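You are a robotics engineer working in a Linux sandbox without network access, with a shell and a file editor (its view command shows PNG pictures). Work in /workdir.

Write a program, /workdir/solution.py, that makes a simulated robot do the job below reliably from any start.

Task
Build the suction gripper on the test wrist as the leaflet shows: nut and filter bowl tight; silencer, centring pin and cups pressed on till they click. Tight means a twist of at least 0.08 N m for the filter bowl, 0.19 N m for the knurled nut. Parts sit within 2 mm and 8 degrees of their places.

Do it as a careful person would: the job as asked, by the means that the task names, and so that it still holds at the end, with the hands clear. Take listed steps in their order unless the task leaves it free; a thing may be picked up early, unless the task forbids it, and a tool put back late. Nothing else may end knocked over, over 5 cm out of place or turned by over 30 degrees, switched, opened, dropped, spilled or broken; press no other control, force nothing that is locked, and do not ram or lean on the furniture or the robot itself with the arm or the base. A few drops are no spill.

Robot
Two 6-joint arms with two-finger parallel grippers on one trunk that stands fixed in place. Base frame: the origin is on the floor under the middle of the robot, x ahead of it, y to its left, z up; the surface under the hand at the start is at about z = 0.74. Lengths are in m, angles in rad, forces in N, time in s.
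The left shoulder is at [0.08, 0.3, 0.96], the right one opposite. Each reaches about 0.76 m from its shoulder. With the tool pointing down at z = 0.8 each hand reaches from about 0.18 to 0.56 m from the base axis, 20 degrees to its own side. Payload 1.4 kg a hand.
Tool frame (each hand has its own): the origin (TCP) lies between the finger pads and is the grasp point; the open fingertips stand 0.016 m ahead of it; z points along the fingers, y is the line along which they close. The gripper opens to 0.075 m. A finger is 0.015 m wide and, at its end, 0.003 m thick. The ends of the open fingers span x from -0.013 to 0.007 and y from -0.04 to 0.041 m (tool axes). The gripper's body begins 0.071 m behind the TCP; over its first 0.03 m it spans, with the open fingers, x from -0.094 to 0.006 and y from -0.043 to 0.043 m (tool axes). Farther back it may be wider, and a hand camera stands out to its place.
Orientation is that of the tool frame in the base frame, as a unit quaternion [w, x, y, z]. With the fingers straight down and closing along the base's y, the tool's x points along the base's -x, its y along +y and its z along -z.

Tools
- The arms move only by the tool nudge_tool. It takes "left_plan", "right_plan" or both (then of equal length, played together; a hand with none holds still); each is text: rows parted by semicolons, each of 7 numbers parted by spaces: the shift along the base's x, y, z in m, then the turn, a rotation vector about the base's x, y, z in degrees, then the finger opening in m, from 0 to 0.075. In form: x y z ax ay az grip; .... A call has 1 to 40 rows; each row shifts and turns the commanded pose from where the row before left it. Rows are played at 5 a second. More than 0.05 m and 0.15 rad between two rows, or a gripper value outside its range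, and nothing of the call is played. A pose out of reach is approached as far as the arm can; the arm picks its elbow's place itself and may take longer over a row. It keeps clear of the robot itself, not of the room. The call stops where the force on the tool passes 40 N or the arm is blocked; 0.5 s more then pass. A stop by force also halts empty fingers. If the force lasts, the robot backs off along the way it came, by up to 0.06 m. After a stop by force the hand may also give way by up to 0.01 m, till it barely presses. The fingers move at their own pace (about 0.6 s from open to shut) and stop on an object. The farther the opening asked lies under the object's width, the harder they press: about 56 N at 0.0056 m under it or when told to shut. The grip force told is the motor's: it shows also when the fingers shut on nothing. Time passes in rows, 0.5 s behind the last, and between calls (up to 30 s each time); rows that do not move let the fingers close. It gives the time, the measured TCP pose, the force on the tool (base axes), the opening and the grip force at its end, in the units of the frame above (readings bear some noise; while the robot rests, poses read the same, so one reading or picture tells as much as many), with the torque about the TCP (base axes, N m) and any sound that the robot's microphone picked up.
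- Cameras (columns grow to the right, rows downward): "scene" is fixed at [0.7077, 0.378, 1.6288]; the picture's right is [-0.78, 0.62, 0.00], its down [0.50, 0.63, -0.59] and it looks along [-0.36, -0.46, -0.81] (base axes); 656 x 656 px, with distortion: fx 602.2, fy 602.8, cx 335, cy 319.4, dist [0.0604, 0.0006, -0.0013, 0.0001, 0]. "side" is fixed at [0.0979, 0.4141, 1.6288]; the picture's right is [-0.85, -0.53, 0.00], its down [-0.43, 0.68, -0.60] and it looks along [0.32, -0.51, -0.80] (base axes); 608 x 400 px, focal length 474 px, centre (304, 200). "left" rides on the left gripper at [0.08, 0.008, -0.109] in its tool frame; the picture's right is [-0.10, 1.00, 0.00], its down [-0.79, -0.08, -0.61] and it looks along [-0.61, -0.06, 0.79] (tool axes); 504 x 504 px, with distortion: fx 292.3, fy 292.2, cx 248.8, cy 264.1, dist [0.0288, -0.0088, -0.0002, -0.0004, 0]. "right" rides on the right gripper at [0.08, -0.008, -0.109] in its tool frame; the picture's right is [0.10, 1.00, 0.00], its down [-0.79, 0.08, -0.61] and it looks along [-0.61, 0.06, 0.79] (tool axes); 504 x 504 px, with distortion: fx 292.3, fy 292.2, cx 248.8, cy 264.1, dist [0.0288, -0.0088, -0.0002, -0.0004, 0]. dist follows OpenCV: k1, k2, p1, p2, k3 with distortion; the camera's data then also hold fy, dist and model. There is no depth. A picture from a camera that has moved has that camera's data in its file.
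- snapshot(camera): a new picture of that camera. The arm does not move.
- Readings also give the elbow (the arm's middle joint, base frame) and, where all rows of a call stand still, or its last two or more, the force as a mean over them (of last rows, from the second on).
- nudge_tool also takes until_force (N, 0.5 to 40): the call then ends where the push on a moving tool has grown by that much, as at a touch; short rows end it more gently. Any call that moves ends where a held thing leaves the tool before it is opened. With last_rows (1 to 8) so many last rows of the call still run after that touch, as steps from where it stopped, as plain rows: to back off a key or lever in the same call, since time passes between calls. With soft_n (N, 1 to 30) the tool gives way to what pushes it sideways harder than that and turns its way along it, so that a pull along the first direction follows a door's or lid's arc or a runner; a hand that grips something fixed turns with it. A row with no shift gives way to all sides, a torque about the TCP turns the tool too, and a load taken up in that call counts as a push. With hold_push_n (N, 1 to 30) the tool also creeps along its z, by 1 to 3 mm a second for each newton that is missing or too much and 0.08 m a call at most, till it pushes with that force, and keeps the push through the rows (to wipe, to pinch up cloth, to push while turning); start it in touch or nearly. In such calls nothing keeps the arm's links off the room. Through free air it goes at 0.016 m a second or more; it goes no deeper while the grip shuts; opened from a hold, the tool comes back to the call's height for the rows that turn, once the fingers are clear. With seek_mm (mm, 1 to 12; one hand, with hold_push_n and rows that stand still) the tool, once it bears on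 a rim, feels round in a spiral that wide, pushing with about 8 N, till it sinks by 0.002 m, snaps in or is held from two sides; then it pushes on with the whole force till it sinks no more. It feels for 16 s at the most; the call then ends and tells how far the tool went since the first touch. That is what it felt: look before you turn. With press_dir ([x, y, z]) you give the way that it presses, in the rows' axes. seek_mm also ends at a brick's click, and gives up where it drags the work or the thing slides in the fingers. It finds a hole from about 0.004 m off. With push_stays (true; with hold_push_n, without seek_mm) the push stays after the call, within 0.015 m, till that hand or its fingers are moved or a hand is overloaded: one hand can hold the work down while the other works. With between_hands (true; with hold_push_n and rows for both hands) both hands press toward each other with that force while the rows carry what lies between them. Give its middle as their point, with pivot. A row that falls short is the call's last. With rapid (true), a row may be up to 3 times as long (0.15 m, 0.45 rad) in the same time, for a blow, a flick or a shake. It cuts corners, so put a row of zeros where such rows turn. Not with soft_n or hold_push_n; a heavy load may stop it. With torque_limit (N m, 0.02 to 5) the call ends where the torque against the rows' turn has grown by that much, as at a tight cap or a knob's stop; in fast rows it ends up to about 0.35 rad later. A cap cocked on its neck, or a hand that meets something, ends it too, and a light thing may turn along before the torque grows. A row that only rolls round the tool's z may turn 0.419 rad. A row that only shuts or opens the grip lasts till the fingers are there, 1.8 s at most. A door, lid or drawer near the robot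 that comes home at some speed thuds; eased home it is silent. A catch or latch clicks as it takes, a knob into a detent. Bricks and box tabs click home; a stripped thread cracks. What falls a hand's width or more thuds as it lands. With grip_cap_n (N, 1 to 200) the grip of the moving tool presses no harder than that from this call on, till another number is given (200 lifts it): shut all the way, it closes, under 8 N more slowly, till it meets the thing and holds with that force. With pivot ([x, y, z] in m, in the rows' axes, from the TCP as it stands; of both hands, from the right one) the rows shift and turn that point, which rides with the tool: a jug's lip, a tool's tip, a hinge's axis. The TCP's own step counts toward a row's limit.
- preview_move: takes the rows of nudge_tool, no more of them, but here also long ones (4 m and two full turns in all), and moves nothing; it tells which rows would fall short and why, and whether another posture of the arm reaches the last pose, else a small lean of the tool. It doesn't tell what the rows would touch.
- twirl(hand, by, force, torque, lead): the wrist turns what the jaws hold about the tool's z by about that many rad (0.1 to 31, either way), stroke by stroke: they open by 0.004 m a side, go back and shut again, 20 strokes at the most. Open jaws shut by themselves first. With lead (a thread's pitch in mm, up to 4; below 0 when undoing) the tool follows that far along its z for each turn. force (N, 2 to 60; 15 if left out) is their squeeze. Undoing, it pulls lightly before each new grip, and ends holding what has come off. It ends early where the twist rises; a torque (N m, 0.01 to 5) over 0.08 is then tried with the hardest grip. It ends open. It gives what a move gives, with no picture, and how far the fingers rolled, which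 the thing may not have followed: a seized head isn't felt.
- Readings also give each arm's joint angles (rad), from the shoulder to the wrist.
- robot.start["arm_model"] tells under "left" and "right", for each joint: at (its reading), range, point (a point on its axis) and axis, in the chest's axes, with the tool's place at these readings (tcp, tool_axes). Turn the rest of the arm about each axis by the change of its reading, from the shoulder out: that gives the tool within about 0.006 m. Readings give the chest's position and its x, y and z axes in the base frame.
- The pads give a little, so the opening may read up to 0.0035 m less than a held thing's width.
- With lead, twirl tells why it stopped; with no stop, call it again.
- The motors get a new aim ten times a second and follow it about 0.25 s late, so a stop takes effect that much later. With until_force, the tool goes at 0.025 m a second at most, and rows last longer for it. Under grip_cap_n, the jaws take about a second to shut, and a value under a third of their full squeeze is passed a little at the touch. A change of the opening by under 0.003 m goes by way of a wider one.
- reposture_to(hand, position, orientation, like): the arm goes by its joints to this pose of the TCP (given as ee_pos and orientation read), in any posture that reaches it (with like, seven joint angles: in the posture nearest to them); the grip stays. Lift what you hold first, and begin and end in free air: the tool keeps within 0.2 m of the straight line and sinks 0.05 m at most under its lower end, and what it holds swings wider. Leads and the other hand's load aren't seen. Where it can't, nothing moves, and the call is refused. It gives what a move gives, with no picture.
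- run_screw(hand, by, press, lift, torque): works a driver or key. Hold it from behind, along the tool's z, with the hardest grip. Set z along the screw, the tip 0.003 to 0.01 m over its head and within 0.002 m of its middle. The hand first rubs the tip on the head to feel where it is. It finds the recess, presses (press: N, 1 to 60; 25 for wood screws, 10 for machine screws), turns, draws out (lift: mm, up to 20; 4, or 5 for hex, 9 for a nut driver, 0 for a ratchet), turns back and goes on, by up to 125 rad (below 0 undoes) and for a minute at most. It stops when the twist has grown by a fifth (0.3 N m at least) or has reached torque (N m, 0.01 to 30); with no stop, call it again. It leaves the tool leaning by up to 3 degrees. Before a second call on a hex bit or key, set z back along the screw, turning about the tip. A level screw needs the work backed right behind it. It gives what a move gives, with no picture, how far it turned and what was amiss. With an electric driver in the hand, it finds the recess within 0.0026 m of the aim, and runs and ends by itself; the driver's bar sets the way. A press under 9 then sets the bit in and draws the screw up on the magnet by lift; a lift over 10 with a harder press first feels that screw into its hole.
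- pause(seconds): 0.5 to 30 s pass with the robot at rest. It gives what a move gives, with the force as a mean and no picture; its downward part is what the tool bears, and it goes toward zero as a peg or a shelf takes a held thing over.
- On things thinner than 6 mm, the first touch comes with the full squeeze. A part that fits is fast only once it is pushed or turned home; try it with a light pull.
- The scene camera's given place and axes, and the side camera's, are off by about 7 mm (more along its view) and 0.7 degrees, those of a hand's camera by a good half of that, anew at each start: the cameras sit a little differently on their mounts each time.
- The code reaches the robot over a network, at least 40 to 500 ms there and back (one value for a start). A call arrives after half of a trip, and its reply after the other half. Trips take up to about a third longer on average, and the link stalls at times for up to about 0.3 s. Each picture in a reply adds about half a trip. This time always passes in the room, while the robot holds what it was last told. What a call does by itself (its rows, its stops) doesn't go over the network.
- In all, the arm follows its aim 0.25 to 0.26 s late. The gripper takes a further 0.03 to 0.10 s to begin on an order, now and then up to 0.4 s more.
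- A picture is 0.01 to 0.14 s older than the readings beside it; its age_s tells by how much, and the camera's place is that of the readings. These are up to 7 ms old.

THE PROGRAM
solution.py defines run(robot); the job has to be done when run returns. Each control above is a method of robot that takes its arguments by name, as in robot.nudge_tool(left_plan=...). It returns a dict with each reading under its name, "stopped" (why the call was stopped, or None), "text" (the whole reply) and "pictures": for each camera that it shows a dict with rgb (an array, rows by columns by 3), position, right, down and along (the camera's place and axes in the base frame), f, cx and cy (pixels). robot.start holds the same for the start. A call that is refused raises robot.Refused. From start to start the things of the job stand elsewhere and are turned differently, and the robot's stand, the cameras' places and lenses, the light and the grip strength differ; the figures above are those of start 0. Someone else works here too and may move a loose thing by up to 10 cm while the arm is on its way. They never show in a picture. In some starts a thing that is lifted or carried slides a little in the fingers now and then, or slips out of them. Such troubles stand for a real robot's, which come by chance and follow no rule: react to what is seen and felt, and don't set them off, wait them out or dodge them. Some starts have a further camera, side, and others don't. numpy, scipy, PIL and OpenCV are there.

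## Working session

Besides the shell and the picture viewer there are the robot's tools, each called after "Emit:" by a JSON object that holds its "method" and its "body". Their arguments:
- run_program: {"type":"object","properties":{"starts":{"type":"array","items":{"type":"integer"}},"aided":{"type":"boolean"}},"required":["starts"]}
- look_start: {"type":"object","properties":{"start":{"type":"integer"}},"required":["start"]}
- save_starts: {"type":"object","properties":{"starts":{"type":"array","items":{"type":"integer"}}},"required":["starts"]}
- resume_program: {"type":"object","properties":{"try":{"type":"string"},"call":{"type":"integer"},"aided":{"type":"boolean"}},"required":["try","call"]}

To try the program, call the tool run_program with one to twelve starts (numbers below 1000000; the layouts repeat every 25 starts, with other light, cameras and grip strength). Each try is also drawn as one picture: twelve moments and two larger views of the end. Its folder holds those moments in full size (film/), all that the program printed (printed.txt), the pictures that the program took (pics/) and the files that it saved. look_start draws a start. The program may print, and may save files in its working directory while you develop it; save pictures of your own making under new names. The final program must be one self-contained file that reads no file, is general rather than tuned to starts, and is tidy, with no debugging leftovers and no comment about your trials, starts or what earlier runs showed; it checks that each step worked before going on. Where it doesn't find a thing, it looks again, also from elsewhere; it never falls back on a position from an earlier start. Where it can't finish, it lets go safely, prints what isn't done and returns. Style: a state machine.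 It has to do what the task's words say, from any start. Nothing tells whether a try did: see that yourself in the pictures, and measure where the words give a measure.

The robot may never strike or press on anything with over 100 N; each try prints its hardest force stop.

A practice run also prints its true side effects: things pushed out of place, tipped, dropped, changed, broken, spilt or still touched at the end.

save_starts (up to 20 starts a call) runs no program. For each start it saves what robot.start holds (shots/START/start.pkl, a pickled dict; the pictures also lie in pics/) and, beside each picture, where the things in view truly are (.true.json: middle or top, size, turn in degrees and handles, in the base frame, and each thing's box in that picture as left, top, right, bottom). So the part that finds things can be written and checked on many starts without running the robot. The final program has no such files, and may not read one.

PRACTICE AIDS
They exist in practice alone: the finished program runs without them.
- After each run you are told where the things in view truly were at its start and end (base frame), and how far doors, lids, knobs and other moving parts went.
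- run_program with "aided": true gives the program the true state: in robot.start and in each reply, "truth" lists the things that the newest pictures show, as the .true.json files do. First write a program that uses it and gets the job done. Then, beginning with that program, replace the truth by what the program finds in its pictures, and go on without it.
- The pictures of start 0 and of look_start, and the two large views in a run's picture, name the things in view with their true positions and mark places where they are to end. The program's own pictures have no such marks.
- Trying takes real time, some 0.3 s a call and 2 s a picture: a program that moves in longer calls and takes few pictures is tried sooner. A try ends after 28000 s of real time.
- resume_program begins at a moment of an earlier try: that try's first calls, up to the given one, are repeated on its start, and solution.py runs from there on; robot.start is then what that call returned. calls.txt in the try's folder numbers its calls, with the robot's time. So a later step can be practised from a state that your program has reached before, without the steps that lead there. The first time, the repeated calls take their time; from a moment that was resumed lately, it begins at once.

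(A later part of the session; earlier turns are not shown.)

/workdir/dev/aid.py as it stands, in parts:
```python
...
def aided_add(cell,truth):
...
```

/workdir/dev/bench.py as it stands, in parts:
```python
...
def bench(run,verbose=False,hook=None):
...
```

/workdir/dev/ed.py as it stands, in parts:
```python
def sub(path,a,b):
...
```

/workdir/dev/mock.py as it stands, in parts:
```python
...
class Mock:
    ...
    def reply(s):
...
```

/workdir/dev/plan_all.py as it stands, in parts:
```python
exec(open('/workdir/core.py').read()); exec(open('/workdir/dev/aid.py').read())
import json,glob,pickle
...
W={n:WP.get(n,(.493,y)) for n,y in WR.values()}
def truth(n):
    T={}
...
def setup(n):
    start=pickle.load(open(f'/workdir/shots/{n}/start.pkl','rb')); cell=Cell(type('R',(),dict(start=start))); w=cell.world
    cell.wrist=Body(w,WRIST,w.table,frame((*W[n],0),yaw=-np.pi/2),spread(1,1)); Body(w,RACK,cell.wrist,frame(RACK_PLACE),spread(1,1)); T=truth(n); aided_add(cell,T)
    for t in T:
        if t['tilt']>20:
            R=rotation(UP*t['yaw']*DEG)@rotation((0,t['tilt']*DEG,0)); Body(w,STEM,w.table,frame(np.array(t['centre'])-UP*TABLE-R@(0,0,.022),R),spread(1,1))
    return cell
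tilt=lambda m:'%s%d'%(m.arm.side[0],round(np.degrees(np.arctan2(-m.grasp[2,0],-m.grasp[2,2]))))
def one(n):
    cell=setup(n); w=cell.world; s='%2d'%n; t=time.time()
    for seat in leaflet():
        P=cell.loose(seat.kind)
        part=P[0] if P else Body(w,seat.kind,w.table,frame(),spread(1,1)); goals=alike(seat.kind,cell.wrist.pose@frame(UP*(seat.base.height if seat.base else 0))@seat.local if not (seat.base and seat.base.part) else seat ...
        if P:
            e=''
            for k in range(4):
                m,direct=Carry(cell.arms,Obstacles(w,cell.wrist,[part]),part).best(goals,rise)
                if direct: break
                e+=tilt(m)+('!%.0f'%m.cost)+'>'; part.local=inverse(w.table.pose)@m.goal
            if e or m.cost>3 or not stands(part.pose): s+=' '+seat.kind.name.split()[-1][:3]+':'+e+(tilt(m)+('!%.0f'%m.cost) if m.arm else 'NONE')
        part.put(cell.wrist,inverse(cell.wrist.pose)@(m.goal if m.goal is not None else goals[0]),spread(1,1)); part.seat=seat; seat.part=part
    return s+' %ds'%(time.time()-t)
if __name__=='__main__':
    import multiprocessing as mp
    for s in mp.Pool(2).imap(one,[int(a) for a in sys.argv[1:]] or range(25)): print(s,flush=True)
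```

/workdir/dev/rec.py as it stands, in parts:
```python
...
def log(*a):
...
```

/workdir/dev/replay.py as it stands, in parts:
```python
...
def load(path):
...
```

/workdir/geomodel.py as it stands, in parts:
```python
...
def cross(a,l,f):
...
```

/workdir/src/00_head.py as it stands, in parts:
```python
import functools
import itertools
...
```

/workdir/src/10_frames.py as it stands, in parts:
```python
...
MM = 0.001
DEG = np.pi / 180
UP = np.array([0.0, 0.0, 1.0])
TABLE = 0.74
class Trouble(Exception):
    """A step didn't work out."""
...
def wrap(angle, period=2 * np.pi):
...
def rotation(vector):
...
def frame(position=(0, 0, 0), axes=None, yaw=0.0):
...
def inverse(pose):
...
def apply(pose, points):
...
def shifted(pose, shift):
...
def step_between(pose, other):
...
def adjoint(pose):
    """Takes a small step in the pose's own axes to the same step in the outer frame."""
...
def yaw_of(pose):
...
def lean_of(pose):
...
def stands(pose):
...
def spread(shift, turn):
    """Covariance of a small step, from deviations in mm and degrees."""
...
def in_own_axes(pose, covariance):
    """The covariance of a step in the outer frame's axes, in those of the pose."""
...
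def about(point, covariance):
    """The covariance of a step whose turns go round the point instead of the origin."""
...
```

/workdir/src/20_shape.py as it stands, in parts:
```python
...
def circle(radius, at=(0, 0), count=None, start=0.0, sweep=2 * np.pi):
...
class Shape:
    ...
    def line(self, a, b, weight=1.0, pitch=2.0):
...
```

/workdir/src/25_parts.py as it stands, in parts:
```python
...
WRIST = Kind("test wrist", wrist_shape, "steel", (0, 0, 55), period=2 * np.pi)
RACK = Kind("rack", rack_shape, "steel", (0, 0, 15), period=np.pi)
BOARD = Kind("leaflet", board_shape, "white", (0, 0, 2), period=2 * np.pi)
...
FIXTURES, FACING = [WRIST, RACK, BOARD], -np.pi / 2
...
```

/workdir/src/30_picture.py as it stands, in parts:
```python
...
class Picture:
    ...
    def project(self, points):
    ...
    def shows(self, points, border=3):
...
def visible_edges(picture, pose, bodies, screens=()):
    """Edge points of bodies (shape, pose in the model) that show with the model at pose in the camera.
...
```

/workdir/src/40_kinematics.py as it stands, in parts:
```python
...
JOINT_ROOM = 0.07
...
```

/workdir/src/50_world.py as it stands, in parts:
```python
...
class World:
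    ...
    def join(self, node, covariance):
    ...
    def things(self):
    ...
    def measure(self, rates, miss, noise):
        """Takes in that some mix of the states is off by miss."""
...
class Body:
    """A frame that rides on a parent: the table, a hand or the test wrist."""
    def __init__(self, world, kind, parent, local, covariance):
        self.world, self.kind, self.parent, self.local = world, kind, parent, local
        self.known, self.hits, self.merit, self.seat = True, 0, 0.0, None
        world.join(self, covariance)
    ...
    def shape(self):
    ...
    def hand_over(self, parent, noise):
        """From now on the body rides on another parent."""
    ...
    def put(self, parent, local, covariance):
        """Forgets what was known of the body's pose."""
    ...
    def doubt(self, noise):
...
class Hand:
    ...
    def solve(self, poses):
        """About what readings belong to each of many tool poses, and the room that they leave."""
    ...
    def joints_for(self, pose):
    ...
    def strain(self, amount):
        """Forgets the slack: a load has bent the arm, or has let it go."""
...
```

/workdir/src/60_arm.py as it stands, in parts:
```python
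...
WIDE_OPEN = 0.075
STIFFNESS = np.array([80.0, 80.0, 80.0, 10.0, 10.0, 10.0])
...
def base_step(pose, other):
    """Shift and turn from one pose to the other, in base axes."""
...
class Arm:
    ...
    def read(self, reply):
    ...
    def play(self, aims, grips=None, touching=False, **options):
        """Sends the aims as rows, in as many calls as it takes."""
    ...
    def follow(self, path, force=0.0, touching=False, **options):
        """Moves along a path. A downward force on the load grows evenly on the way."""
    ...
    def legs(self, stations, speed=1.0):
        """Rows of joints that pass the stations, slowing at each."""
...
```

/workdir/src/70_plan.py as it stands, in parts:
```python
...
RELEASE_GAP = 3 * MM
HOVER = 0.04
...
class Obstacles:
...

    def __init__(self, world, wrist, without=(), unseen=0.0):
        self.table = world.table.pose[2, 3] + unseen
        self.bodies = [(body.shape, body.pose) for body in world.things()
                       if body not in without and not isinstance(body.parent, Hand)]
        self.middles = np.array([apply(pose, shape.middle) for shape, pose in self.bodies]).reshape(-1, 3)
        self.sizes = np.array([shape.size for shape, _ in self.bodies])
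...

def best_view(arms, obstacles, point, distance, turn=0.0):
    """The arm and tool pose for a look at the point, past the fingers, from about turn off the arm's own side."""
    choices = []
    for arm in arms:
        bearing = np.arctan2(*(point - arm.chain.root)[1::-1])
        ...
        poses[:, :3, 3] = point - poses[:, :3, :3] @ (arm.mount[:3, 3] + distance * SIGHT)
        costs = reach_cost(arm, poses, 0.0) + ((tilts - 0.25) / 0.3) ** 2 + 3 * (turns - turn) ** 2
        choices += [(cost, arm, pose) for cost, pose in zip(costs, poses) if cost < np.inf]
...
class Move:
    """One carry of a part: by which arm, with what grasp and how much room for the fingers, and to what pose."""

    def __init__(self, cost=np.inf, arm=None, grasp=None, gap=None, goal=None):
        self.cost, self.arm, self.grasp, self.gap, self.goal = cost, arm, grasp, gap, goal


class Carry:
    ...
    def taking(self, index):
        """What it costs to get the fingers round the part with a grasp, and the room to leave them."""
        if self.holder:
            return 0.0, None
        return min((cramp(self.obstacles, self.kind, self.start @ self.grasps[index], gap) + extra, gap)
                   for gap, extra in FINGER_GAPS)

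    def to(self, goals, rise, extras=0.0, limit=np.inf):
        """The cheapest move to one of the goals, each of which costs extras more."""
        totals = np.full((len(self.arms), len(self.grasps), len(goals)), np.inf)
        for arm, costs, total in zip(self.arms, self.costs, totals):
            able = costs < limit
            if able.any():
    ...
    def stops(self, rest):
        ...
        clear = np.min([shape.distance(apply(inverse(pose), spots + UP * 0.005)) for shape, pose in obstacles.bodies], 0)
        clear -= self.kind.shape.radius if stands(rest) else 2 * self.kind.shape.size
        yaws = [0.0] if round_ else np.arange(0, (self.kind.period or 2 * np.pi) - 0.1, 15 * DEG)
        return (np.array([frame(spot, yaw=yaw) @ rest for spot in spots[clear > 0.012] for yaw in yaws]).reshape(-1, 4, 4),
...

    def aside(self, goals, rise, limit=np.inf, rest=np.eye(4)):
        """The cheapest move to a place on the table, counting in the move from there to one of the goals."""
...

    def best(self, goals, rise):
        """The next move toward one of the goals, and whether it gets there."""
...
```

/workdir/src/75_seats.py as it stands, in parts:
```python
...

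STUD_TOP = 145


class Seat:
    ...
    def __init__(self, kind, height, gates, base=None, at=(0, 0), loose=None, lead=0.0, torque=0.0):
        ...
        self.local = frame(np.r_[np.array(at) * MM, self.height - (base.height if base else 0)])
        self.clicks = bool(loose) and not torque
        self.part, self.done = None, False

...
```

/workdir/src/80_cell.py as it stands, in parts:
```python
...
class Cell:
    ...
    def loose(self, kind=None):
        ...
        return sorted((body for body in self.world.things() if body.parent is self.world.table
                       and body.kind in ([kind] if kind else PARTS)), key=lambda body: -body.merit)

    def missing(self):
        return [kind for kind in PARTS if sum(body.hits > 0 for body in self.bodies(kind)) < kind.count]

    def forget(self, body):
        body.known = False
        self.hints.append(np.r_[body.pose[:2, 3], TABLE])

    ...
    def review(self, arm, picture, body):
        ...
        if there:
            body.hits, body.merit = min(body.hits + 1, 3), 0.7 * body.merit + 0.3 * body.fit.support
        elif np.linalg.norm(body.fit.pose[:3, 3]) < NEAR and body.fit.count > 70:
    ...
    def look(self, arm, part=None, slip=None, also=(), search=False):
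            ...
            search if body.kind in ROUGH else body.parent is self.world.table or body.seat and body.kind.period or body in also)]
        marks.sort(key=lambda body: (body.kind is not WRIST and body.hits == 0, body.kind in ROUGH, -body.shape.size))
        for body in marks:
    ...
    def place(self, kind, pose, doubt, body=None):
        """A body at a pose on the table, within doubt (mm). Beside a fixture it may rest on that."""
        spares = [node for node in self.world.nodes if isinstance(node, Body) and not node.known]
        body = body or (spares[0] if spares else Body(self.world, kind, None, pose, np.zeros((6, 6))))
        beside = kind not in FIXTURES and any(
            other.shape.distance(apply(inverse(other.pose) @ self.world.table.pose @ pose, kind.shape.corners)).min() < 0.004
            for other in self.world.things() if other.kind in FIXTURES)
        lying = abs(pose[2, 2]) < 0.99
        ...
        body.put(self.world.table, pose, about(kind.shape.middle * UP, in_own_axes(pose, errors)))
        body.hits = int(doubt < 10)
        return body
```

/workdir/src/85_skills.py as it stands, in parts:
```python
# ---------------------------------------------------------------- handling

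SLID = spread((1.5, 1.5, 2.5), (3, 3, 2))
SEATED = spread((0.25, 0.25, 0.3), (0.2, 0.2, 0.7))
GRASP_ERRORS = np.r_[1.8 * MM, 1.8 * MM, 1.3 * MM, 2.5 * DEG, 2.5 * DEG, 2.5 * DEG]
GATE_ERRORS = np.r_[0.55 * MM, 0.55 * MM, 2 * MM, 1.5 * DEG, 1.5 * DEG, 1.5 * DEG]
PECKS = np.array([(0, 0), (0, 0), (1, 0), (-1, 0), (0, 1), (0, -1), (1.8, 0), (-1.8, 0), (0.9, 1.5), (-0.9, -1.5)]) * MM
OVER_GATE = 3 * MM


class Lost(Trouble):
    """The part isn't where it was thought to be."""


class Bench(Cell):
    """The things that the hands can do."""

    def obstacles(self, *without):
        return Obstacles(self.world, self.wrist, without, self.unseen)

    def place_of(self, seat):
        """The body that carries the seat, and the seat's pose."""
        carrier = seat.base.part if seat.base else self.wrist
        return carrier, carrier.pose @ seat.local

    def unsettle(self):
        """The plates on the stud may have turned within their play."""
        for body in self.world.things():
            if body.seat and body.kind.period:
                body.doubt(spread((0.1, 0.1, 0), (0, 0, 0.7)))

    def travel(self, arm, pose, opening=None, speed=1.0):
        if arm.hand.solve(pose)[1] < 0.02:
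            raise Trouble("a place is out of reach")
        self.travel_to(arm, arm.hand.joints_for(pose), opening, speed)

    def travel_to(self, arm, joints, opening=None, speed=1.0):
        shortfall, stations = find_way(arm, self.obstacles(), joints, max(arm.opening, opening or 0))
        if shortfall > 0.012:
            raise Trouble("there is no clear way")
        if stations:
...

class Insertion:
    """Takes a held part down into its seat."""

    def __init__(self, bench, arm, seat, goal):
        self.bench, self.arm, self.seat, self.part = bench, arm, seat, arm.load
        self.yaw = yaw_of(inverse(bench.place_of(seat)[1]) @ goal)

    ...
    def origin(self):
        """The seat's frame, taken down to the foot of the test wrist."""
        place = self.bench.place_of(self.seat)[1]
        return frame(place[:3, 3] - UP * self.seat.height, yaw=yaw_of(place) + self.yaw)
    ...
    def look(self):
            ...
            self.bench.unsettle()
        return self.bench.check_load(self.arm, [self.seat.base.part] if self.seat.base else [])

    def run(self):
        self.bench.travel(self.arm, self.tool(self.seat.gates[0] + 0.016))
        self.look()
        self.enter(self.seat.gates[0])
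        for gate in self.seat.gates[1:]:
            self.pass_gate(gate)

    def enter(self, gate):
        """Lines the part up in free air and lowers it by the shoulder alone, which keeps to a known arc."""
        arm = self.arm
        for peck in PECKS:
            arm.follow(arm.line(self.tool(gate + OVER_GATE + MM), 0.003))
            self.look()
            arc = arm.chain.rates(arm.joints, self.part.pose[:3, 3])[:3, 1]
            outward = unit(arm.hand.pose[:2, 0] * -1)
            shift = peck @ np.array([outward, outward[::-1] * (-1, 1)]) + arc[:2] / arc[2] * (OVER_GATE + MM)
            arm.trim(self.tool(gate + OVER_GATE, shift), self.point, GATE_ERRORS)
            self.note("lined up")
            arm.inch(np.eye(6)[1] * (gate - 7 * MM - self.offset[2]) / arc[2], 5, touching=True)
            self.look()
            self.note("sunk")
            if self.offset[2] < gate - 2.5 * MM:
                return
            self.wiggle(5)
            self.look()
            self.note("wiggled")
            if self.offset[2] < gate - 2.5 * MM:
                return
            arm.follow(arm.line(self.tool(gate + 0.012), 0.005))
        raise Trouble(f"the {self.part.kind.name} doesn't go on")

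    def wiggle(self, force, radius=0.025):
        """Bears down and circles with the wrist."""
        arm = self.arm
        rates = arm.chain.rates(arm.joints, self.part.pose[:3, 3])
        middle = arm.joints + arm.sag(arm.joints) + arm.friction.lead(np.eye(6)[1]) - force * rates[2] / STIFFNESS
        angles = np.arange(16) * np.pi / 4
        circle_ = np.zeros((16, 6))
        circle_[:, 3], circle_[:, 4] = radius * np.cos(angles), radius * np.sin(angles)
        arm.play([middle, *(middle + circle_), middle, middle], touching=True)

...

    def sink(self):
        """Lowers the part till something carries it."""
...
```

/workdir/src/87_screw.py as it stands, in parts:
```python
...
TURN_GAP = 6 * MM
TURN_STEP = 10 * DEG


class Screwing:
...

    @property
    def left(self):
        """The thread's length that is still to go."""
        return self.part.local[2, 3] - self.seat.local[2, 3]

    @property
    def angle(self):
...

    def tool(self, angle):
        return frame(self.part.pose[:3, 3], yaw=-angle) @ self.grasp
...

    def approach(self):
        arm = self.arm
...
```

```bash
cd /workdir && export OMP_NUM_THREADS=1 OPENBLAS_NUM_THREADS=1; python - <<'E'
import sys,re; sys.path.insert(0,'dev')
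from ed import sub
# ---- world / cell bookkeeping
sub('src/50_world.py','self.known, self.hits, self.merit, self.seat = True, 0, 0.0, None','self.known, self.sure, self.seat = True, False, None\n        self.hits, self.visits, self.merit = 0, 0, 0.0')
sub('src/80_cell.py','key=lambda body: -body.merit)','key=lambda body: -body.merit - body.sure)')
sub('src/80_cell.py','sum(body.hits > 0 for body','sum(body.sure for body')
sub('src/80_cell.py','''        self.hints.append(np.r_[body.pose[:2, 3], TABLE])''','''        if body.sure:
            self.hints.append(np.r_[body.pose[:2, 3], TABLE])''')
sub('src/80_cell.py','''            body.hits, body.merit = min(body.hits + 1, 3), 0.7 * body.merit + 0.3 * body.fit.support''','''            body.sure, body.hits, body.merit = True, min(body.hits + 1, 3), 0.7 * body.merit + 0.3 * body.fit.support''')
sub('src/80_cell.py','body.kind is not WRIST and body.hits == 0','body.kind is not WRIST and not body.sure')
sub('src/80_cell.py','        body.hits = int(doubt < 10)\n','')
sub('src/80_cell.py','''        spares = [node for node in self.world.nodes if isinstance(node, Body) and not node.known]
        body = body or (spares[0] if spares else Body(self.world, kind, None, pose, np.zeros((6, 6))))
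''','''        if not body:
            spares = [node for node in self.world.nodes if isinstance(node, Body) and not node.known]
            body = spares[0] if spares else Body(self.world, kind, None, pose, np.zeros((6, 6)))
            body.sure, body.hits, body.visits = False, 0, 0
''')
sub('src/80_cell.py','''            for other in self.world.things() if other.kind in FIXTURES)''','''            for other in self.bodies(WRIST) + self.bodies(RACK))''')
# ---- seats
sub('src/75_seats.py','''        self.clicks = bool(loose) and not torque
''','''        self.nominal = base.nominal @ self.local if base else self.local
        self.clicks, self.rise = bool(loose) and not torque, self.gates[0] - self.height + APPROACH
''')
sub('src/75_seats.py','STUD_TOP = 145\n','STUD_TOP = 145\nAPPROACH = 0.016\n')
# ---- planner
sub('src/70_plan.py','''    def __init__(self, world, wrist, without=(), unseen=0.0):''','''    def __init__(self, world, wrist, without=(), unseen=0.0, further=()):''')
sub('src/70_plan.py','''not isinstance(body.parent, Hand)]
''','''not isinstance(body.parent, Hand)] + list(further)
''')
sub('src/70_plan.py','''def best_view(arms, obstacles, point, distance, turn=0.0):
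    """The arm and tool pose for a look at the point, past the fingers, from about turn off the arm's own side."""
    choices = []
    for arm in arms:''','''def best_view(arms, obstacles, point, distance, turn=0.0):
    """The arm (rather the first) and tool pose for a look at the point, from about turn off the arm's own side."""
    choices = []
    for rank, arm in enumerate(arms):''')
sub('src/70_plan.py','3 * (turns - turn) ** 2','3 * (turns - turn) ** 2 + 0.5 * rank')
sub('src/70_plan.py','''    """One carry of a part: by which arm, with what grasp and how much room for the fingers, and to what pose."""

    def __init__(self, cost=np.inf, arm=None, grasp=None, gap=None, goal=None):
        self.cost, self.arm, self.grasp, self.gap, self.goal = cost, arm, grasp, gap, goal
''','''    """One carry of a part: by which arm, with what grasp and opening, to what pose, and whether that is its seat."""

    def __init__(self, cost=np.inf, arm=None, grasp=None, opening=None, goal=None):
        self.cost, self.arm, self.grasp, self.opening, self.goal, self.home = cost, arm, grasp, opening, goal, False
''')
sub('src/70_plan.py','''        """What it costs to get the fingers round the part with a grasp, and the room to leave them."""''','''        """What it costs to get the fingers round the part with a grasp, and their opening."""''')
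sub('src/70_plan.py','''gap) + extra, gap)
                   for gap, extra in FINGER_GAPS)
''','''gap) + extra,
                    min(self.kind.width + 2 * gap, WIDE_OPEN)) for gap, extra in FINGER_GAPS)

    def easy(self):
        """Whether some grasp takes the part without strain."""
        costs = np.min(self.costs, axis=0)
        return any(costs[g] + self.taking(g)[0] < 2 * EASY for g in np.argsort(costs) if costs[g] < 2 * EASY)
''')
sub('src/70_plan.py','''        clear -= self.kind.shape.radius if stands(rest) else 2 * self.kind.shape.size
''','''        clear = np.minimum(clear, np.hypot(x, y).ravel() - 0.09)
        clear -= self.kind.shape.radius if stands(rest) else 2 * self.kind.shape.size
''')
s=open('src/70_plan.py').read(); a=s.index('    def best(self')
s=s[:a]+'''    def best(self, goals, rise, may_seat):
        """The next move toward one of the goals."""
        move = self.to(goals, rise) if may_seat else Move()
        move.home = True
        for rest in self.kind.rests:
            relay = self.aside(goals, rise, move.cost, rest) if move.cost > EASY else Move()
            move = relay if relay.arm else move
            if move.arm:
                break
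        return move
'''
s=s.replace('def aside(self, goals, rise, limit=np.inf, rest=np.eye(4))','def aside(self, goals, rise, limit, rest)')
open('src/70_plan.py','w').write(s)
# ---- skills
s=open('src/85_skills.py').read(); b=s.index('class Insertion')
ins=re.sub(r' *self\.note\(.*\)\n','',s[b:]); ins=ins[:ins.index('    def run(self)')]+'''    def run(self):
        self.arm.heard = ""
        self.bench.travel(self.arm, self.tool(self.seat.gates[0] + APPROACH))
        if self.look() is False:
            raise Trouble(f"the {self.part.kind.name} has shifted in the fingers")
        self.enter(self.seat.gates[0])
        for gate in self.seat.gates[1:]:
            self.pass_gate(gate)
        self.settle()

'''+ins[ins.index('    def enter'):ins.index('    def sink')]+'''    def settle(self):
        """Lowers the part till something carries it, and checks that this is its seat."""
        rest, before = self.seat.loose, np.inf
        while rest + 2 * MM < self.offset[2] < before - 4 * MM:
            before = self.offset[2]
            self.arm.follow(self.arm.line(self.tool(max(before - 10 * MM, rest - MM)), 0.003), force=1)
            self.look()
        for force in (3, 6, 10):
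            self.push(force)
            if self.offset[2] < rest + SEAT_SLACK:
                return
            self.wiggle(force)
        raise Trouble(f"the {self.part.kind.name} doesn't go home")

    def push(self, force):
        self.arm.follow([self.arm.hand.joints_for(self.tool(self.offset[2] - 2 * MM))] * 4, force=force)
        self.look()

    def press(self):
        """Presses ever harder, till the part clicks."""
        forces = [5, 8, 12, 16, 20, 25, 30]
        while "snap" not in self.arm.heard and "click" not in self.arm.heard:
            if not forces:
                raise Trouble(f"the {self.part.kind.name} doesn't click")
            self.push(forces.pop(0))
'''
ins=ins.replace('''        self.yaw = yaw_of(inverse(bench.place_of(seat)[1]) @ goal)''','''        self.yaw = yaw_of(inverse(bench.place_of(seat)) @ goal)
        if seat.kind.period:
            self.yaw -= wrap(self.yaw, seat.kind.period)''').replace('self.bench.place_of(self.seat)[1]','self.bench.place_of(self.seat)')
head='''# ---------------------------------------------------------------- handling

SEATED = spread((0.25, 0.25, 0.3), (0.2, 0.2, 0.7))
SEAT_SLACK = 2 * MM
GRASP_ERRORS = np.r_[1.8 * MM, 1.8 * MM, 1.3 * MM, 2.5 * DEG, 2.5 * DEG, 2.5 * DEG]
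GATE_ERRORS = np.r_[0.55 * MM, 0.55 * MM, 2 * MM, 1.5 * DEG, 1.5 * DEG, 1.5 * DEG]
PECKS = np.array([(0, 0), (0, 0), (1, 0), (-1, 0), (0, 1), (0, -1), (1.8, 0), (-1.8, 0), (0.9, 1.5), (-0.9, -1.5)]) * MM
OVER_GATE = 3 * MM


class Lost(Trouble):
    """The part isn't where it was thought to be."""


def nudge_of(part):
    """The covariance of a small step that a part on the table may have made."""
    step = spread((5, 5, 0.01), (0.01, 0.01, 8)) if stands(part.pose) else spread((5, 5, 2), (14, 14, 10))
    return about(part.shape.middle * UP, in_own_axes(part.pose, step))


def slide_of(part, size):
    """The covariance of a slide between the pads."""
    step = adjoint(inverse(part.local)) @ about(PAD, spread((2 * size, 0.5, 2 * size), (1.5, 3 * size, 1.5)))
    return step @ adjoint(inverse(part.local)).T + spread(0.3, (0.3, 0.3, 1.5))


class Bench(Cell):
    """The things that the hands can do. One arm works at a time, and the other is parked."""

    def __init__(self, robot):
        super().__init__(robot)
        self.arm, self.unseen = self.arms[1], STUD_TOP * MM

    def obstacles(self, *without, further=()):
        return Obstacles(self.world, self.wrist, without, self.unseen, further)

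    def carrier_of(self, seat):
        return seat.base.part if seat.base else self.wrist

    def place_of(self, seat):
        carrier = self.carrier_of(seat)
        return carrier.pose @ seat.local if carrier else self.wrist.pose @ seat.nominal

    def unsettle(self):
        """The plates on the stud may have turned within their play."""
        for body in self.world.things():
            if body.seat and body.kind.period:
                body.doubt(spread((0.1, 0.1, 0), (0, 0, 0.7)))

    def travel(self, arm, pose, opening=None):
        if arm.hand.solve(pose)[1] < 0.02:
            raise Trouble("a place is out of reach")
        self.travel_to(arm, arm.hand.joints_for(pose), opening)

    def travel_to(self, arm, joints, opening=None):
        shortfall, stations = find_way(arm, self.obstacles(), joints, max(arm.opening, opening or 0))
        if shortfall > 0.012:
            raise Trouble("there is no clear way")
        if stations:
            arm.follow(arm.legs(stations), grips=opening)

    def park(self, arm):
        joints = np.array([0.35 if arm.side == "right" else -0.35, -0.1, 1.95, 0.9, np.pi / 2, 0])
        if np.abs(arm.joints - joints).max() > 0.1:
            self.arm = arm
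            self.travel_to(arm, joints)

    def use(self, arm):
        for other in self.arms:
            if other is not arm:
                self.park(other)
        self.arm = arm

    def go_to_view(self, point, distance, turn=0.0, arms=None):
        """Brings a hand camera to bear on the point. Tells whether any can."""
        arms = arms or sorted(self.arms, key=lambda arm: arm is not self.arm)
        for further in (0, 0.04, 0.08):
            arm, pose = best_view(arms, self.obstacles(), point, distance + further, turn)
            if arm:
                self.use(arm)
                self.travel(arm, pose, 0.0)
                return True
        return False

    def sight(self, part, search=False):
        """Looks at a part that should be at rest where it was last seen."""
        if self.look(self.arm, part, nudge_of(part), search=search) is False:
            raise Lost(f"the {part.kind.name} isn't where it was")

    def take(self, part, grasp):
        arm = self.arm
        arm.follow(arm.line(shifted(part.pose @ grasp, UP * 0.014)))
        self.sight(part)
        arm.follow(arm.line(part.pose @ grasp, 0.004))
        arm.trim(part.pose @ grasp, PAD, GRASP_ERRORS, 3)
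        self.look(arm, part, nudge_of(part))
        arm.trim(part.pose @ grasp, PAD, 1.5 * GRASP_ERRORS, 2)
        self.grip(part)
        self.lift()

    def grip(self, part):
        """Shuts the fingers, which centres the part between them and squares it to their pads."""
        arm = self.arm
        arm.relax(0.0)
        if not -5 * MM < arm.opening - part.kind.width < 3 * MM:
            raise Lost(f"the fingers missed the {part.kind.name}")
        part.hand_over(arm.hand, np.zeros((6, 6)))
        part.doubt(in_own_axes(part.local, spread((0.3, 2, 0.3), (1.5, 0.5, 1.5))))
        across, own = part.local[1, :3], self.world.own(part)
        middle = UP * part.kind.heights[0]
        rates = [np.r_[across, np.cross(middle, across)] @ own, np.r_[0, 0, 0, np.cross(UP, across)] @ own]
        self.world.measure(np.array(rates), -np.array([apply(part.local, middle)[1], across[2]]),
                           np.diag([0.4 * MM, 0.6 * DEG]) ** 2)
        arm.load = part

    def holds(self):
        return self.arm.load and self.arm.opening > self.arm.load.kind.width - 5 * MM

    def check_load(self, also=()):
        """Looks how the load lies in the fingers now. Tells of it as see does."""
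        arm, part = self.arm, self.arm.load
        if not self.holds():
            raise Lost(f"the {part.kind.name} has left the fingers")
        part.doubt(spread(0.3, 0.6) if arm.touching else spread(0.1, 0.15))
        there = self.look(arm, part, slide_of(part, 1), also)
        return self.see(arm, self.picture, part, slide_of(part, 3)) if there is False else there

    def let_go(self, parent):
        arm, part = self.arm, self.arm.load
        arm.relax()
        part.hand_over(parent, spread(1, 2))
        arm.set_grip(min(WIDE_OPEN, part.kind.width + 2 * RELEASE_GAP))
        arm.load = None
        self.lift()

    def lift(self):
        """Takes the hand up, and a load off the stud. Where the arm can't reach that, it goes back along its fingers."""
        arm, length = self.arm, 0.03
        if arm.load:
            x, y, z = arm.load.pose[:3, 3] - self.wrist.pose[:3, 3]
            length = max(length, (STUD_TOP * MM + APPROACH - z) * (np.hypot(x, y) < 0.008))
        pose = shifted(arm.hand.pose, UP * length)
        if arm.hand.solve(pose)[1] < JOINT_ROOM and length == 0.03:
            pose = arm.hand.pose @ frame(-UP * length)
        arm.follow(arm.line(pose, 0.007))

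    def set_down(self, goal):
        arm, part, table = self.arm, self.arm.load, self.world.table
        rest = inverse(table.pose) @ goal
        self.travel(arm, shifted(goal, UP * 0.025) @ inverse(part.local))
        for height, pace in ((0.006, 0.006), (-0.004, 0.002)):
            self.check_load()
            arm.follow(arm.line(shifted(table.pose @ rest, UP * height) @ inverse(part.local), pace), touching=height < 0)
        self.check_load()
        self.let_go(table)
        pose = frame(np.r_[part.local[:2, 3], rest[2, 3]], rotation(UP * yaw_of(part.local @ inverse(rest))) @ rest[:3, :3])
        self.sight(self.place(part.kind, pose, 2, part))


'''
ins=ins.replace('self.bench.check_load(self.arm, [self','self.bench.check_load([self').replace('''    def __init__(self, bench, arm, seat, goal):
        self.bench, self.arm, self.seat, self.part = bench, arm, seat, arm.load''','''    def __init__(self, bench, seat, goal):
        self.bench, self.arm, self.seat, self.part = bench, bench.arm, seat, bench.arm.load''')
open('src/85_skills.py','w').write(head+ins)
# ---- screwing
s=open('src/87_screw.py').read(); a=s.index('    def approach')
s=s[:a]+'''    def run(self):
        arm, middle = self.arm, self.sweep / 2
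        self.bench.use(arm)
        self.bench.travel(arm, shifted(self.tool(middle), UP * 0.03), self.opening)
        self.bench.look(arm, self.part)
        arm.follow(arm.line(self.tool(middle), 0.006))
        strokes = int(1.5 * (self.seat.loose - self.seat.height) / self.seat.lead * 2 * np.pi / self.sweep) + 3
        tight = any(not self.stroke() and self.tighten() for _ in range(strokes))
        arm.follow(self.arc(middle, 9 * DEG))
        self.bench.lift()
        if not tight:
            raise Trouble(f"the {self.part.kind.name} doesn't get tight")

    def stroke(self):
        """Turns the part as far as the hand can; False if it resisted."""
        self.take_hold(0.0)
        free = self.turn(self.sweep, 7 * DEG, torque_limit=RUNNING_TWIST) and self.twist < RUNNING_TWIST
        self.release()
        return free

    def tighten(self):
        """Leads the hand on by an angle that the soft wrist turns into a known twist, till the part stands against it."""
        self.take_hold(max(self.sweep / 2 - 0.3, 0))
        held = 0
        for _ in range(8):
            start = self.angle
            self.turn(start + (self.seat.torque + SPARE_TWIST) / STIFFNESS[5], 0.02)
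            held = (held + 1) * (self.angle - start < 0.02 and self.twist > self.seat.torque + 0.6 * SPARE_TWIST)
            if held == 2:
                break
        self.release()
        return held == 2 and self.left < SEAT_SLACK

    def take_hold(self, angle):
        arm = self.arm
        arm.follow(self.arc(angle, 9 * DEG))
        self.bench.look(arm, self.part, spread((0.01, 0.01, 1.5), 0.01))
        arm.trim(self.tool(angle), PAD, 1.5 * GRASP_ERRORS, 2)
        arm.relax(0.0)
        if abs(arm.opening - self.part.kind.width) > 4 * MM:
            raise Trouble(f"the fingers missed the {self.part.kind.name}")

    def release(self):
        self.arm.relax(self.opening)
        self.bench.unsettle()

    def turn(self, angle, pace, **options):
        """Turns on to the angle; False if the twist ended that early."""
        start = self.angle
        try:
            self.arm.follow(self.arc(angle, pace), force=1.5, **options)
        except Stopped:
            return False
        finally:
            advance = max(self.angle - start, 0) / (2 * np.pi) * self.seat.lead
            self.part.local = shifted(self.part.local, -UP * min(advance, max(self.left, 0)))
            self.part.doubt(spread((0, 0, 0.25 * advance / MM), 0))
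        return True
'''
s=s.replace('TURN_STEP = 10 * DEG\n','TURN_STEP = 10 * DEG\nRUNNING_TWIST, SPARE_TWIST = 0.25, 0.3\n').replace('''    def tool(self, angle):''','''    @property
    def twist(self):
        """The torque with which the part resists."""
        return self.arm.reply[self.arm.side + "_wrist_torque"][2]

    def tool(self, angle):''')
open('src/87_screw.py','w').write(s)
E
cat > src/90_job.py <<'E'
# ---------------------------------------------------------------- the state machine

MOST_ATTEMPTS, MOST_SETBACKS, MOST_VIEWS = 14, 10, 90


class GiveUp(Exception):
    """The job can't be finished."""


class Job(Bench):
    """Each state is a method that does one step, checks it and returns the next state."""

    def __init__(self, robot):
        super().__init__(robot)
        self.seats, self.seat, self.part, self.move, self.insertion = leaflet(), None, None, None, None
        self.attempts, self.setbacks, self.views, self.trouble, self.regrasp = 0, 0, 0, None, False
        self.lookouts = [(y, turn) for turn in (0.0, 0.5, -0.5) for y in (-0.2, 0.1, -0.45, 0.35)]
        self.trials, self.tour = list(itertools.product(self.arms, (0.4, -0.4))), []

    def run(self):
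        state = self.locate
        while state:
            try:
                state = state()
            except GiveUp as reason:
                print(f"Giving up: {reason}.")
                state = self.abandon
            except (Trouble, self.robot.Refused) as trouble:
                self.trouble, state = trouble, self.recover

    # -- finding things

    def glance(self, point, distance, turn=0.0, arms=None):
        if self.go_to_view(point, distance, turn, arms):
            self.look(self.arm, search=True)

    def locate(self):
        """Looks from high up for the test wrist and the leaflet."""
        if self.lookouts and not self.bodies(BOARD):
            y, turn = self.lookouts.pop(0)
            self.glance(np.array([0.5, y, TABLE]), 0.4, turn)
            return self.locate
        if not self.wrist:
            raise GiveUp("the test wrist wasn't found")
        self.lookouts, self.unseen = [], 0.05
        self.trials.sort(key=lambda trial: trial[0] is not self.arm)
        return self.calibrate

    def calibrate(self):
        """Shows each arm the test wrist from two sides, which tells how far the arm is off its readings."""
        if not self.trials:
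            return self.begin_survey
        arm, turn = self.trials.pop(0)
        self.glance(apply(self.wrist.pose, UP * 0.04), 0.28, turn, [arm])
        return self.calibrate

    def begin_survey(self):
        rows = [(x, y) for k, y in enumerate((0.11, 0.29, -0.07, -0.25)) for x in (0.11, -0.04, -0.19)[::(-1) ** k]]
        self.tour = [(np.r_[self.wrist.pose[:2, 3] + row, TABLE], turn) for turn in (0.0, 0.6, -0.6) for row in rows]
        self.views, self.unseen = 0, 0.05
        return self.survey

    def survey(self):
        """Looks round until every part has been seen twice, or there is nowhere left to look."""
        unsure = [part for part in self.loose() if not part.sure and part.visits < 2]
        self.views += 1
        if self.views > MOST_VIEWS or not (unsure or self.missing() and (self.hints or self.tour)):
            self.hints, self.tour, self.unseen = [], [], 0.0
            return self.choose
        if unsure:
            part = min(unsure, key=lambda part: np.linalg.norm((part.pose - self.arm.hand.pose)[:2, 3]))
            part.visits += 1
            self.glance(part.pose[:3, 3], 0.24, 0.4 * (-1) ** part.visits)
        elif self.hints:
            self.glance(self.hints.pop(), 0.27)
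        else:
            point, turn = self.tour.pop(0)
            self.toppled.update(self.missing() if turn else ())
            self.glance(point, 0.27, turn)
        return self.survey

    # -- deciding

    def open_seat(self, kind=None):
        """The next seat to be filled, of all or for a kind of part; of like ones, the farthest from the robot."""
        seats = [seat for seat in self.seats if not seat.done and kind in (None, seat.kind)]
        return max((seat for seat in seats if seat.kind is seats[0].kind), default=None,
                   key=lambda seat: round(self.place_of(seat)[0, 3] / 0.02))

    def awkward(self):
        """The parts that lie on their sides, or that the growing gripper would wall in."""
        for part in self.loose():
            if not (part.sure and self.open_seat(part.kind)):
                continue
            last = max(k for k, seat in enumerate(self.seats) if seat.kind is part.kind)
            coming = [(seat.kind.shape, self.place_of(seat)) for seat in self.seats[:last] if not seat.part]
            near = np.linalg.norm((part.pose - self.wrist.pose)[:2, 3]) < 0.18 and part.kind is not self.seat.kind
            if not stands(part.pose) or near and not Carry(self.arms, self.obstacles(part, further=coming), part).easy():
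                yield part

    def neighbours(self, parts):
        return [other for other in self.loose() if other not in parts and self.open_seat(other.kind) and any(
            np.linalg.norm((other.pose - part.pose)[:2, 3]) < 0.06 + part.shape.radius + other.shape.radius for part in parts)]

    def plan(self, part, may_seat=True):
        seat = self.open_seat(part.kind)
        goals = alike(part.kind, self.place_of(seat))
        return Carry(self.arms, self.obstacles(part), part).best(goals, seat.rise, may_seat and seat is self.seat)

    def choose(self):
        """Picks the next move: first what can't wait, then the part that is due, else what stands in its way."""
        self.seat, self.part, self.attempts = self.open_seat(), None, self.attempts + 1
        if not self.seat:
            return self.finish
        if self.attempts > MOST_ATTEMPTS:
            raise GiveUp(f"the {self.seat.kind.name} couldn't be fitted")
        if self.seat.part:
            return self.screw
        if self.hints and self.missing():
            return self.begin_survey
        due = self.loose(self.seat.kind)
        for part in itertools.chain(self.awkward() if self.attempts < MOST_ATTEMPTS / 2 else (), due, self.neighbours(due)):
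            self.part, self.move = part, self.plan(part)
            if self.move.arm:
                return self.approach
        raise GiveUp(f"the {self.seat.kind.name} " + ("can't be reached" if due else "wasn't found"))

    # -- moving a part

    def approach(self):
        """Hovers over the part. If it isn't quite as it was thought to be, the move is planned anew."""
        part, move, before = self.part, self.move, self.part.local
        self.use(move.arm)
        self.travel(move.arm, shifted(part.pose @ move.grasp, UP * HOVER), move.opening)
        self.sight(part, search=bool(self.missing()))
        step = step_between(before, part.local)
        changed = np.linalg.norm(step[:3]) > 6 * MM or np.linalg.norm(step[3:6 if part.kind.period else 5]) > 5 * DEG
        return self.choose if changed else self.pick

    def pick(self):
        self.take(self.part, self.move.grasp)
        self.regrasp = False
        return self.carry

    def carry(self):
        """Plans the way on with the part as it really lies in the fingers."""
        self.regrasp |= self.check_load() is False
        self.move = self.plan(self.part, not self.regrasp)
        if not self.move.arm:
            raise Trouble(f"there is no place for the {self.part.kind.name}")
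        return self.insert if self.move.home else self.relay

    def relay(self):
        self.set_down(self.move.goal)
        return self.choose

    def insert(self):
        self.insertion = Insertion(self, self.seat, self.move.goal)
        self.insertion.run()
        return self.press if self.seat.clicks else self.release

    def press(self):
        self.insertion.press()
        return self.release

    def release(self):
        self.let_go(self.wrist)
        return self.check

    def check(self):
        """Makes sure that the part sits where it belongs, if need be from other sides."""
        seat, part, insertion = self.seat, self.part, self.insertion
        for turn in (None, 0.5, -0.5):
            if turn is None or self.go_to_view(part.pose[:3, 3], 0.22, turn):
                there, offset = self.look(self.arm, part, spread(2, 3)), insertion.offset
                if there and np.hypot(*offset[:2]) < SEAT_SLACK and offset[2] < seat.loose + SEAT_SLACK:
                    break
        else:
            if there and self.plan(part).arm:
                self.move = self.plan(part)
                return self.approach
            raise Lost(f"the {part.kind.name} isn't in its seat")
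        lift = max(offset[2] - seat.height, 0) if seat.torque else 0
        part.put(self.carrier_of(seat), seat.local @ frame(UP * lift, yaw=insertion.yaw), SEATED)
        part.seat, seat.part, self.part = seat, part, None
        return self.screw if seat.torque else self.done

    def screw(self):
        Screwing(self, self.seat).run()
        return self.done

    def done(self):
        self.seat.done, self.attempts, self.setbacks, self.insertion = True, 0, 0, None
        return self.choose

    # -- when something goes wrong

    def recover(self):
        """Gets the hand clear. A part that it still holds is tried once more, then taken anew; a lost one is sought."""
        arm, part, self.setbacks = self.arm, self.part, self.setbacks + 1
        if self.setbacks > MOST_SETBACKS:
            raise GiveUp(self.trouble)
        arm.relax()
        if self.holds():
            self.regrasp |= self.setbacks % 2 == 0
            self.lift()
            return self.carry
        if arm.load or part and isinstance(self.trouble, Lost):
            self.toppled.add(part.kind)
            self.forget(part)
            arm.load = self.part = None
        if arm.opening > 2 * MM and arm.grip == 0:
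            arm.set_grip(min(arm.opening + 2 * RELEASE_GAP + 2 * MM, WIDE_OPEN))
        if self.wrist and arm.hand.pose[2, 3] < TABLE + 0.2:
            self.lift()
        return self.locate if self.lookouts else self.calibrate if self.trials else self.survey if self.tour else self.choose

    def abandon(self):
        """Puts down what is held and clears the hands."""
        with contextlib.suppress(Trouble, self.robot.Refused):
            if self.holds():
                self.lift()
                move = self.plan(self.arm.load, False)
                if move.arm:
                    self.set_down(move.goal)
        with contextlib.suppress(Trouble, self.robot.Refused):
            if self.holds():
                pose = self.arm.hand.pose
                drop = apply(self.arm.load.pose, self.arm.load.shape.corners)[:, 2].min() - TABLE
                with contextlib.suppress(Stopped):
                    self.arm.follow(self.arm.line(shifted(pose, -UP * drop), 0.005), touching=True, until_force=12)
                self.let_go(self.world.table)
        return self.finish

    def finish(self):
        for arm in sorted(self.arms, key=lambda arm: arm is not self.arm):
            with contextlib.suppress(Trouble, self.robot.Refused):
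                self.park(arm)
        undone = [seat.kind.name + " (not tight)" * bool(seat.part) for seat in self.seats if not seat.done]
        print("Not done: " + ", ".join(undone) if undone else "The suction gripper is built.")


def run(robot):
    Job(robot).run()
E
sed -i 's/^import functools/import contextlib\nimport functools/' src/00_head.py
cat > dev/trace.py <<'E'
import sys as _sys
def mmdeg(v): return np.r_[v[:3]/MM,v[3:]/DEG]
def _nm(b): return b.kind.name.split()[-1][:4]
def overlay(cell,arm,pic,k=2):
    im=cv2.resize(pic.rgb[...,::-1],None,fx=k,fy=k,interpolation=cv2.INTER_CUBIC)
    for b in cell.world.things():
        pose=inverse(arm.camera.pose)@b.pose
        if not pic.shows(apply(pose,b.shape.corners)).any(): continue
        P,T,W=visible_edges(pic,pose,[(b.shape,np.eye(4))],cell.screens(arm,b))
        for u in pic.project(apply(pose,P[W>0])): cv2.circle(im,tuple(np.round(((u+.5)*k-.5)*8).astype(int)),4,(0,255,0),-1,cv2.LINE_AA,3)
    return im[::-1,::-1]
def _state(arm):
    r=arm.reply; s=arm.side
    return '%s lag %s F %s T %s op %.1f/%d %s %s'%(s[0],((arm.aim-arm.joints)*1000).round().astype(int).tolist(),r[s+'_force'],r[s+'_wrist_torque'],r[s+'_opening']*1000,r[s+'_finger_force'],r['stopped'] or '',[l for l in r['text'].split('\n') if 'hear' in l] or '')
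def _truth(part):
    T=[t for t in (REC.truth or []) if t['name']==part.kind.name]
    if not T: return ''
    c=apply(part.pose,part.kind.shape.middle*(0,0,1)); t=min(T,key=lambda t:np.linalg.norm(t['centre']-c))
    return 'true %s %s yaw %s tilt %s err %s'%(t['centre'],t['foot_top_z'],t['yaw'],t['tilt'],((c-t['centre'])*1000).round(1))
def _wrap(cls,name,after):
    f=getattr(cls,name)
    def g(self,*a,**k):
        r=None
        try: r=f(self,*a,**k); return r
        finally: after(self,r,*a,**k)
    setattr(cls,name,g)
_SEEN={}; _VIEWS=open('views.pkl','wb')
def _see(self,r,arm,pic,body,slip=None):
    if r is not None: _SEEN[body]='%s:%s%.2f/%d/%d'%(_nm(body),'+' if r else '-',body.fit.support,body.fit.count,body.fit.surprise)
_wrap(Cell,'see',_see)
def _look(self,r,arm,part=None,*a,**k):
    import pickle
    log('  look',_SEEN.get(part,'?') if part else '',_SEEN.get(self.wrist,''),'%d/%d'%(sum('+' in v for v in _SEEN.values()),len(_SEEN)),*[v for b,v in _SEEN.items() if ':-' in v and b is not part and b is not self.wrist],_truth(part) if part else ''); _SEEN.clear()
    pickle.dump((REC.n,arm.side,arm.opening,arm.camera.pose,arm.hand.pose,[(b.kind.name,b.pose,b is part) for b in self.world.things()]),_VIEWS); _VIEWS.flush()
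_wrap(Cell,'look',_look)
_wrap(Cell,'forget',lambda s,r,b:log('# forget',_nm(b),b.pose[:3,3].round(3).tolist(),b.sure))
def _disc(s,r,arm):
    for b in s.loose():
        if not b.sure and getattr(b,'_t',None) is not b.kind: b._t=b.kind; log('# new',_nm(b),b.pose[:3,3].round(3).tolist(),'tilt %d merit %.2f'%(lean_of(b.pose)/DEG,b.merit))
        if b.sure: b._t=None
_wrap(Cell,'discover',_disc)
_wrap(Arm,'play',lambda s,r,aims,*a,**k:log('   ',_sys._getframe(2).f_code.co_name,_sys._getframe(3).f_code.co_name,len(aims),_state(s)))
_wrap(Screwing,'turn',lambda s,r,*a,**k:log('*',_nm(s.part),_sys._getframe(2).f_code.co_name,r,'left %.1f angle %d/%d twist %.2f'%(s.left/MM,s.angle/DEG,s.sweep/DEG,s.twist),s.arm.heard))
_wrap(Insertion,'look',lambda s,r:log('*',_nm(s.part),_sys._getframe(2).f_code.co_name,r,mmdeg(s.offset).round(1),s.arm.reply[s.arm.side+'_force'],s.arm.heard))
def _load(s,r,*a):
    p=s.arm.load; d=mmdeg(base_step(s._held,p.local)) if p and getattr(s,'_held',None) is not None else np.zeros(6)
    if p: s._held=p.local
    if np.abs(d/(1.5,1.5,1.5,3,3,3)).max()>1: log('# slid',_nm(p),d.round(1),r)
_wrap(Bench,'check_load',_load)
_wrap(Bench,'grip',lambda s,r,p:setattr(s,'_held',p.local))
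def _move(s):
    m=s.move
    return '%s %s cost %.1f %s psi %d'%(_nm(s.part),'home' if m.home else 'aside',m.cost,m.arm.side,np.degrees(np.arctan2(-m.grasp[2,0],-m.grasp[2,2]))) if m and m.arm and s.part else ''
_wrap(Job,'choose',lambda s,r:log('===== choose',r and r.__name__,_move(s),s.part.pose[:3,3].round(3).tolist() if s.part else ''))
_wrap(Job,'carry',lambda s,r:log('===== carry',_move(s)))
_wrap(Job,'check',lambda s,r:log('===== check',r is not None,mmdeg(s.insertion.offset).round(1)))
_wrap(Job,'begin_survey',lambda s,r:log('===== survey',[k.name for k in s.missing()]))
_rec=Job.recover
def _recover(s): log('===== TROUBLE',s.trouble); return _rec(s)
Job.recover=_recover
_wrap(Job,'abandon',lambda s,r:log('===== TROUBLE abandon'))
_wrap(Job,'finish',lambda s,r:log('===== finish',sum(x.done for x in s.seats)))
E
python - <<'E'
import sys; sys.path.insert(0,'/workdir/dev')
from ed import sub
sub('dev/plan_all.py',"; T=truth(n); aided_add(cell,T)","""; T=truth(n); aided_add(cell,T)
    if n in BD: Body(w,BOARD,w.table,frame((W[n][0]+BD[n][0],W[n][1]+BD[n][1],0),yaw=(BD[n][2]-90)*DEG),spread(1,1))""")
sub('dev/plan_all.py',"def truth(n):","BD={2:(.175,.022,5.2),1:(.172,.018,-4.7),20:(.122,-.014,5.1),10:(.168,-.1,-.8),24:(.176,-.104,1),11:(.193,-.021,0),6:(.156,.038,-2.6),14:(.148,-.035,2.5),7:(.185,-.043,-1),18:(.178,-.049,4),9:(.159,-.092,-2.7),19:(.168,-.056,0)}\ndef truth(n):")
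sub('dev/plan_all.py',"rotation(UP*t['yaw']*DEG)","rotation(UP*{1:57,7:74}[n]*DEG)")
sub('dev/plan_all.py',"cell=Cell(type","cell=Job(type")
s=open('dev/plan_all.py').read(); a=s.index('def one(n)'); b=s.index("if __name__")
s=s[:a]+'''def one(n):
    c=setup(n); w=c.world; s='%2d'%n; t=time.time(); c.unseen=0
    for b in w.things(): b.sure=True
    while True:
        seat=c.open_seat()
        if not seat: break
        part=None
        if c.loose(seat.kind):
            try: c.choose(); part=c.part; m=c.move
            except GiveUp as e: s+=' '+seat.kind.name.split()[-1][:3]+':NONE'; part=c.loose(seat.kind)[0]; m=None
            if m and (not m.home or m.cost>3): s+=' %s%s:%s!%.0f%s'%(part.kind.name.split()[-1][:3],'*'*(part.kind is not seat.kind),tilt(m),m.cost,'' if m.home else '>' if stands(m.goal) else '_')
            if m and not m.home: part.local=inverse(w.table.pose)@m.goal; continue
        part=part or Body(w,seat.kind,w.table,frame(),spread(1,1))
        part.put(c.carrier_of(seat),seat.local,spread(1,1)); part.seat=seat; seat.part=part; c.seat=seat; c.done()
    return s+' %ds'%(time.time()-t)
'''+s[b:]
open('dev/plan_all.py','w').write(s)
E
time python dev/plan_all.py 1 7 2 14 19 23 20 9 18 10 6 11 24 0
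```

```text
 1 ste*:r105!3_ ste*:r95!1_ ste*:r95!1_ ste*:r95!1_ ste*:r95!1_ ste*:r95!1_ ste*:r95!1_ ste*:r95!1_ ste*:r95!1_ ste*:r95!1_ ste*:r95!1_ ste*:r95!1_ ste*:r95!1_ ste*:r95!1_ ste*:r95!1_ ste*:r95!1_ ste*:r95!1_ ste*:r95!1_ ste*:r95!1_ ste*:r95!1_ ste*:r95!1_ ste*:r95!1_ ste*:r95!1_ ste*:r95!1_ ste*:r95!2_ ste*:r95!2_ ste*:r95!2_ ste*:r95!2_ ste*:r95!2_ ste*:r95!2_ ste*:r95!2_ ste*:r95!2_ ste*:r95!2_ ste*:r95!2_ ste*:r95!2_ ste*:r95!2_ ste*:r95!2_ ste*:r95!2_ ste*:r95!2_ ste*:r95!2_ ste*:r95!2_ ste*:r95!2_ 168s
 7 ste*:r103!3_ ste*:r100!1_ ste*:r100!1_ ste*:r100!1_ ste*:r100!1_ ste*:r100!1_ ste*:r100!1_ ste*:r100!1_ ste*:r100!1_ ste*:r100!1_ ste*:r100!1_ ste*:r100!1_ ste*:r100!1_ ste*:r100!1_ ste*:r100!1_ ste*:r100!1_ ste*:r100!1_ ste*:r100!1_ ele:l45!3 ste*:r100!1_ ste*:r100!1_ ste*:r100!1_ ste*:r100!1_ ste*:r100!1_ ste*:r100!1_ ste*:r100!1_ ste*:r100!1_ ste*:r100!1_ ste*:r100!1_ ste*:r100!1_ ste*:r100!1_ ste*:r100!1_ ste*:r95!1_ ste*:r95!1_ ste*:r95!1_ ste*:r95!1_ ste*:r95!1_ ste*:r95!2_ ste*:r90!2_ ste*:r90!2_ ste*:r90!2_ ste*:r90!2_ ste*:r90!2_ man:l10!3> pla:l15!2> 137s
 2 pla*:l30!1> nut*:l15!1> bod:NONE 17s
14 cou:l10!3> bod:r25!3 man:l10!2> pla:l10!2> 20s
19 ste*:r15!1> pin:r20!3 13s
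23 bod:l10!4> pla:l45!5> 8s
20 cou:l15!3> bod:r35!3 9s
 9 6s
18 ele:r10!1> ste:r45!3> 33s
10 man:l20!2> cup:r-15!4> 22s
 6 bod:l5!3> pla:l30!2> 29s
11 cou:l20!4> bod:l5!4> sil:l35!3> pla:l10!2> 21s
24 cou:r15!2> pla:r30!2> 22s
 0 bod:l10!4> cup:r45!5 10s
real	4m29.488s
user	8m14.725s
sys	0m21.115s
```

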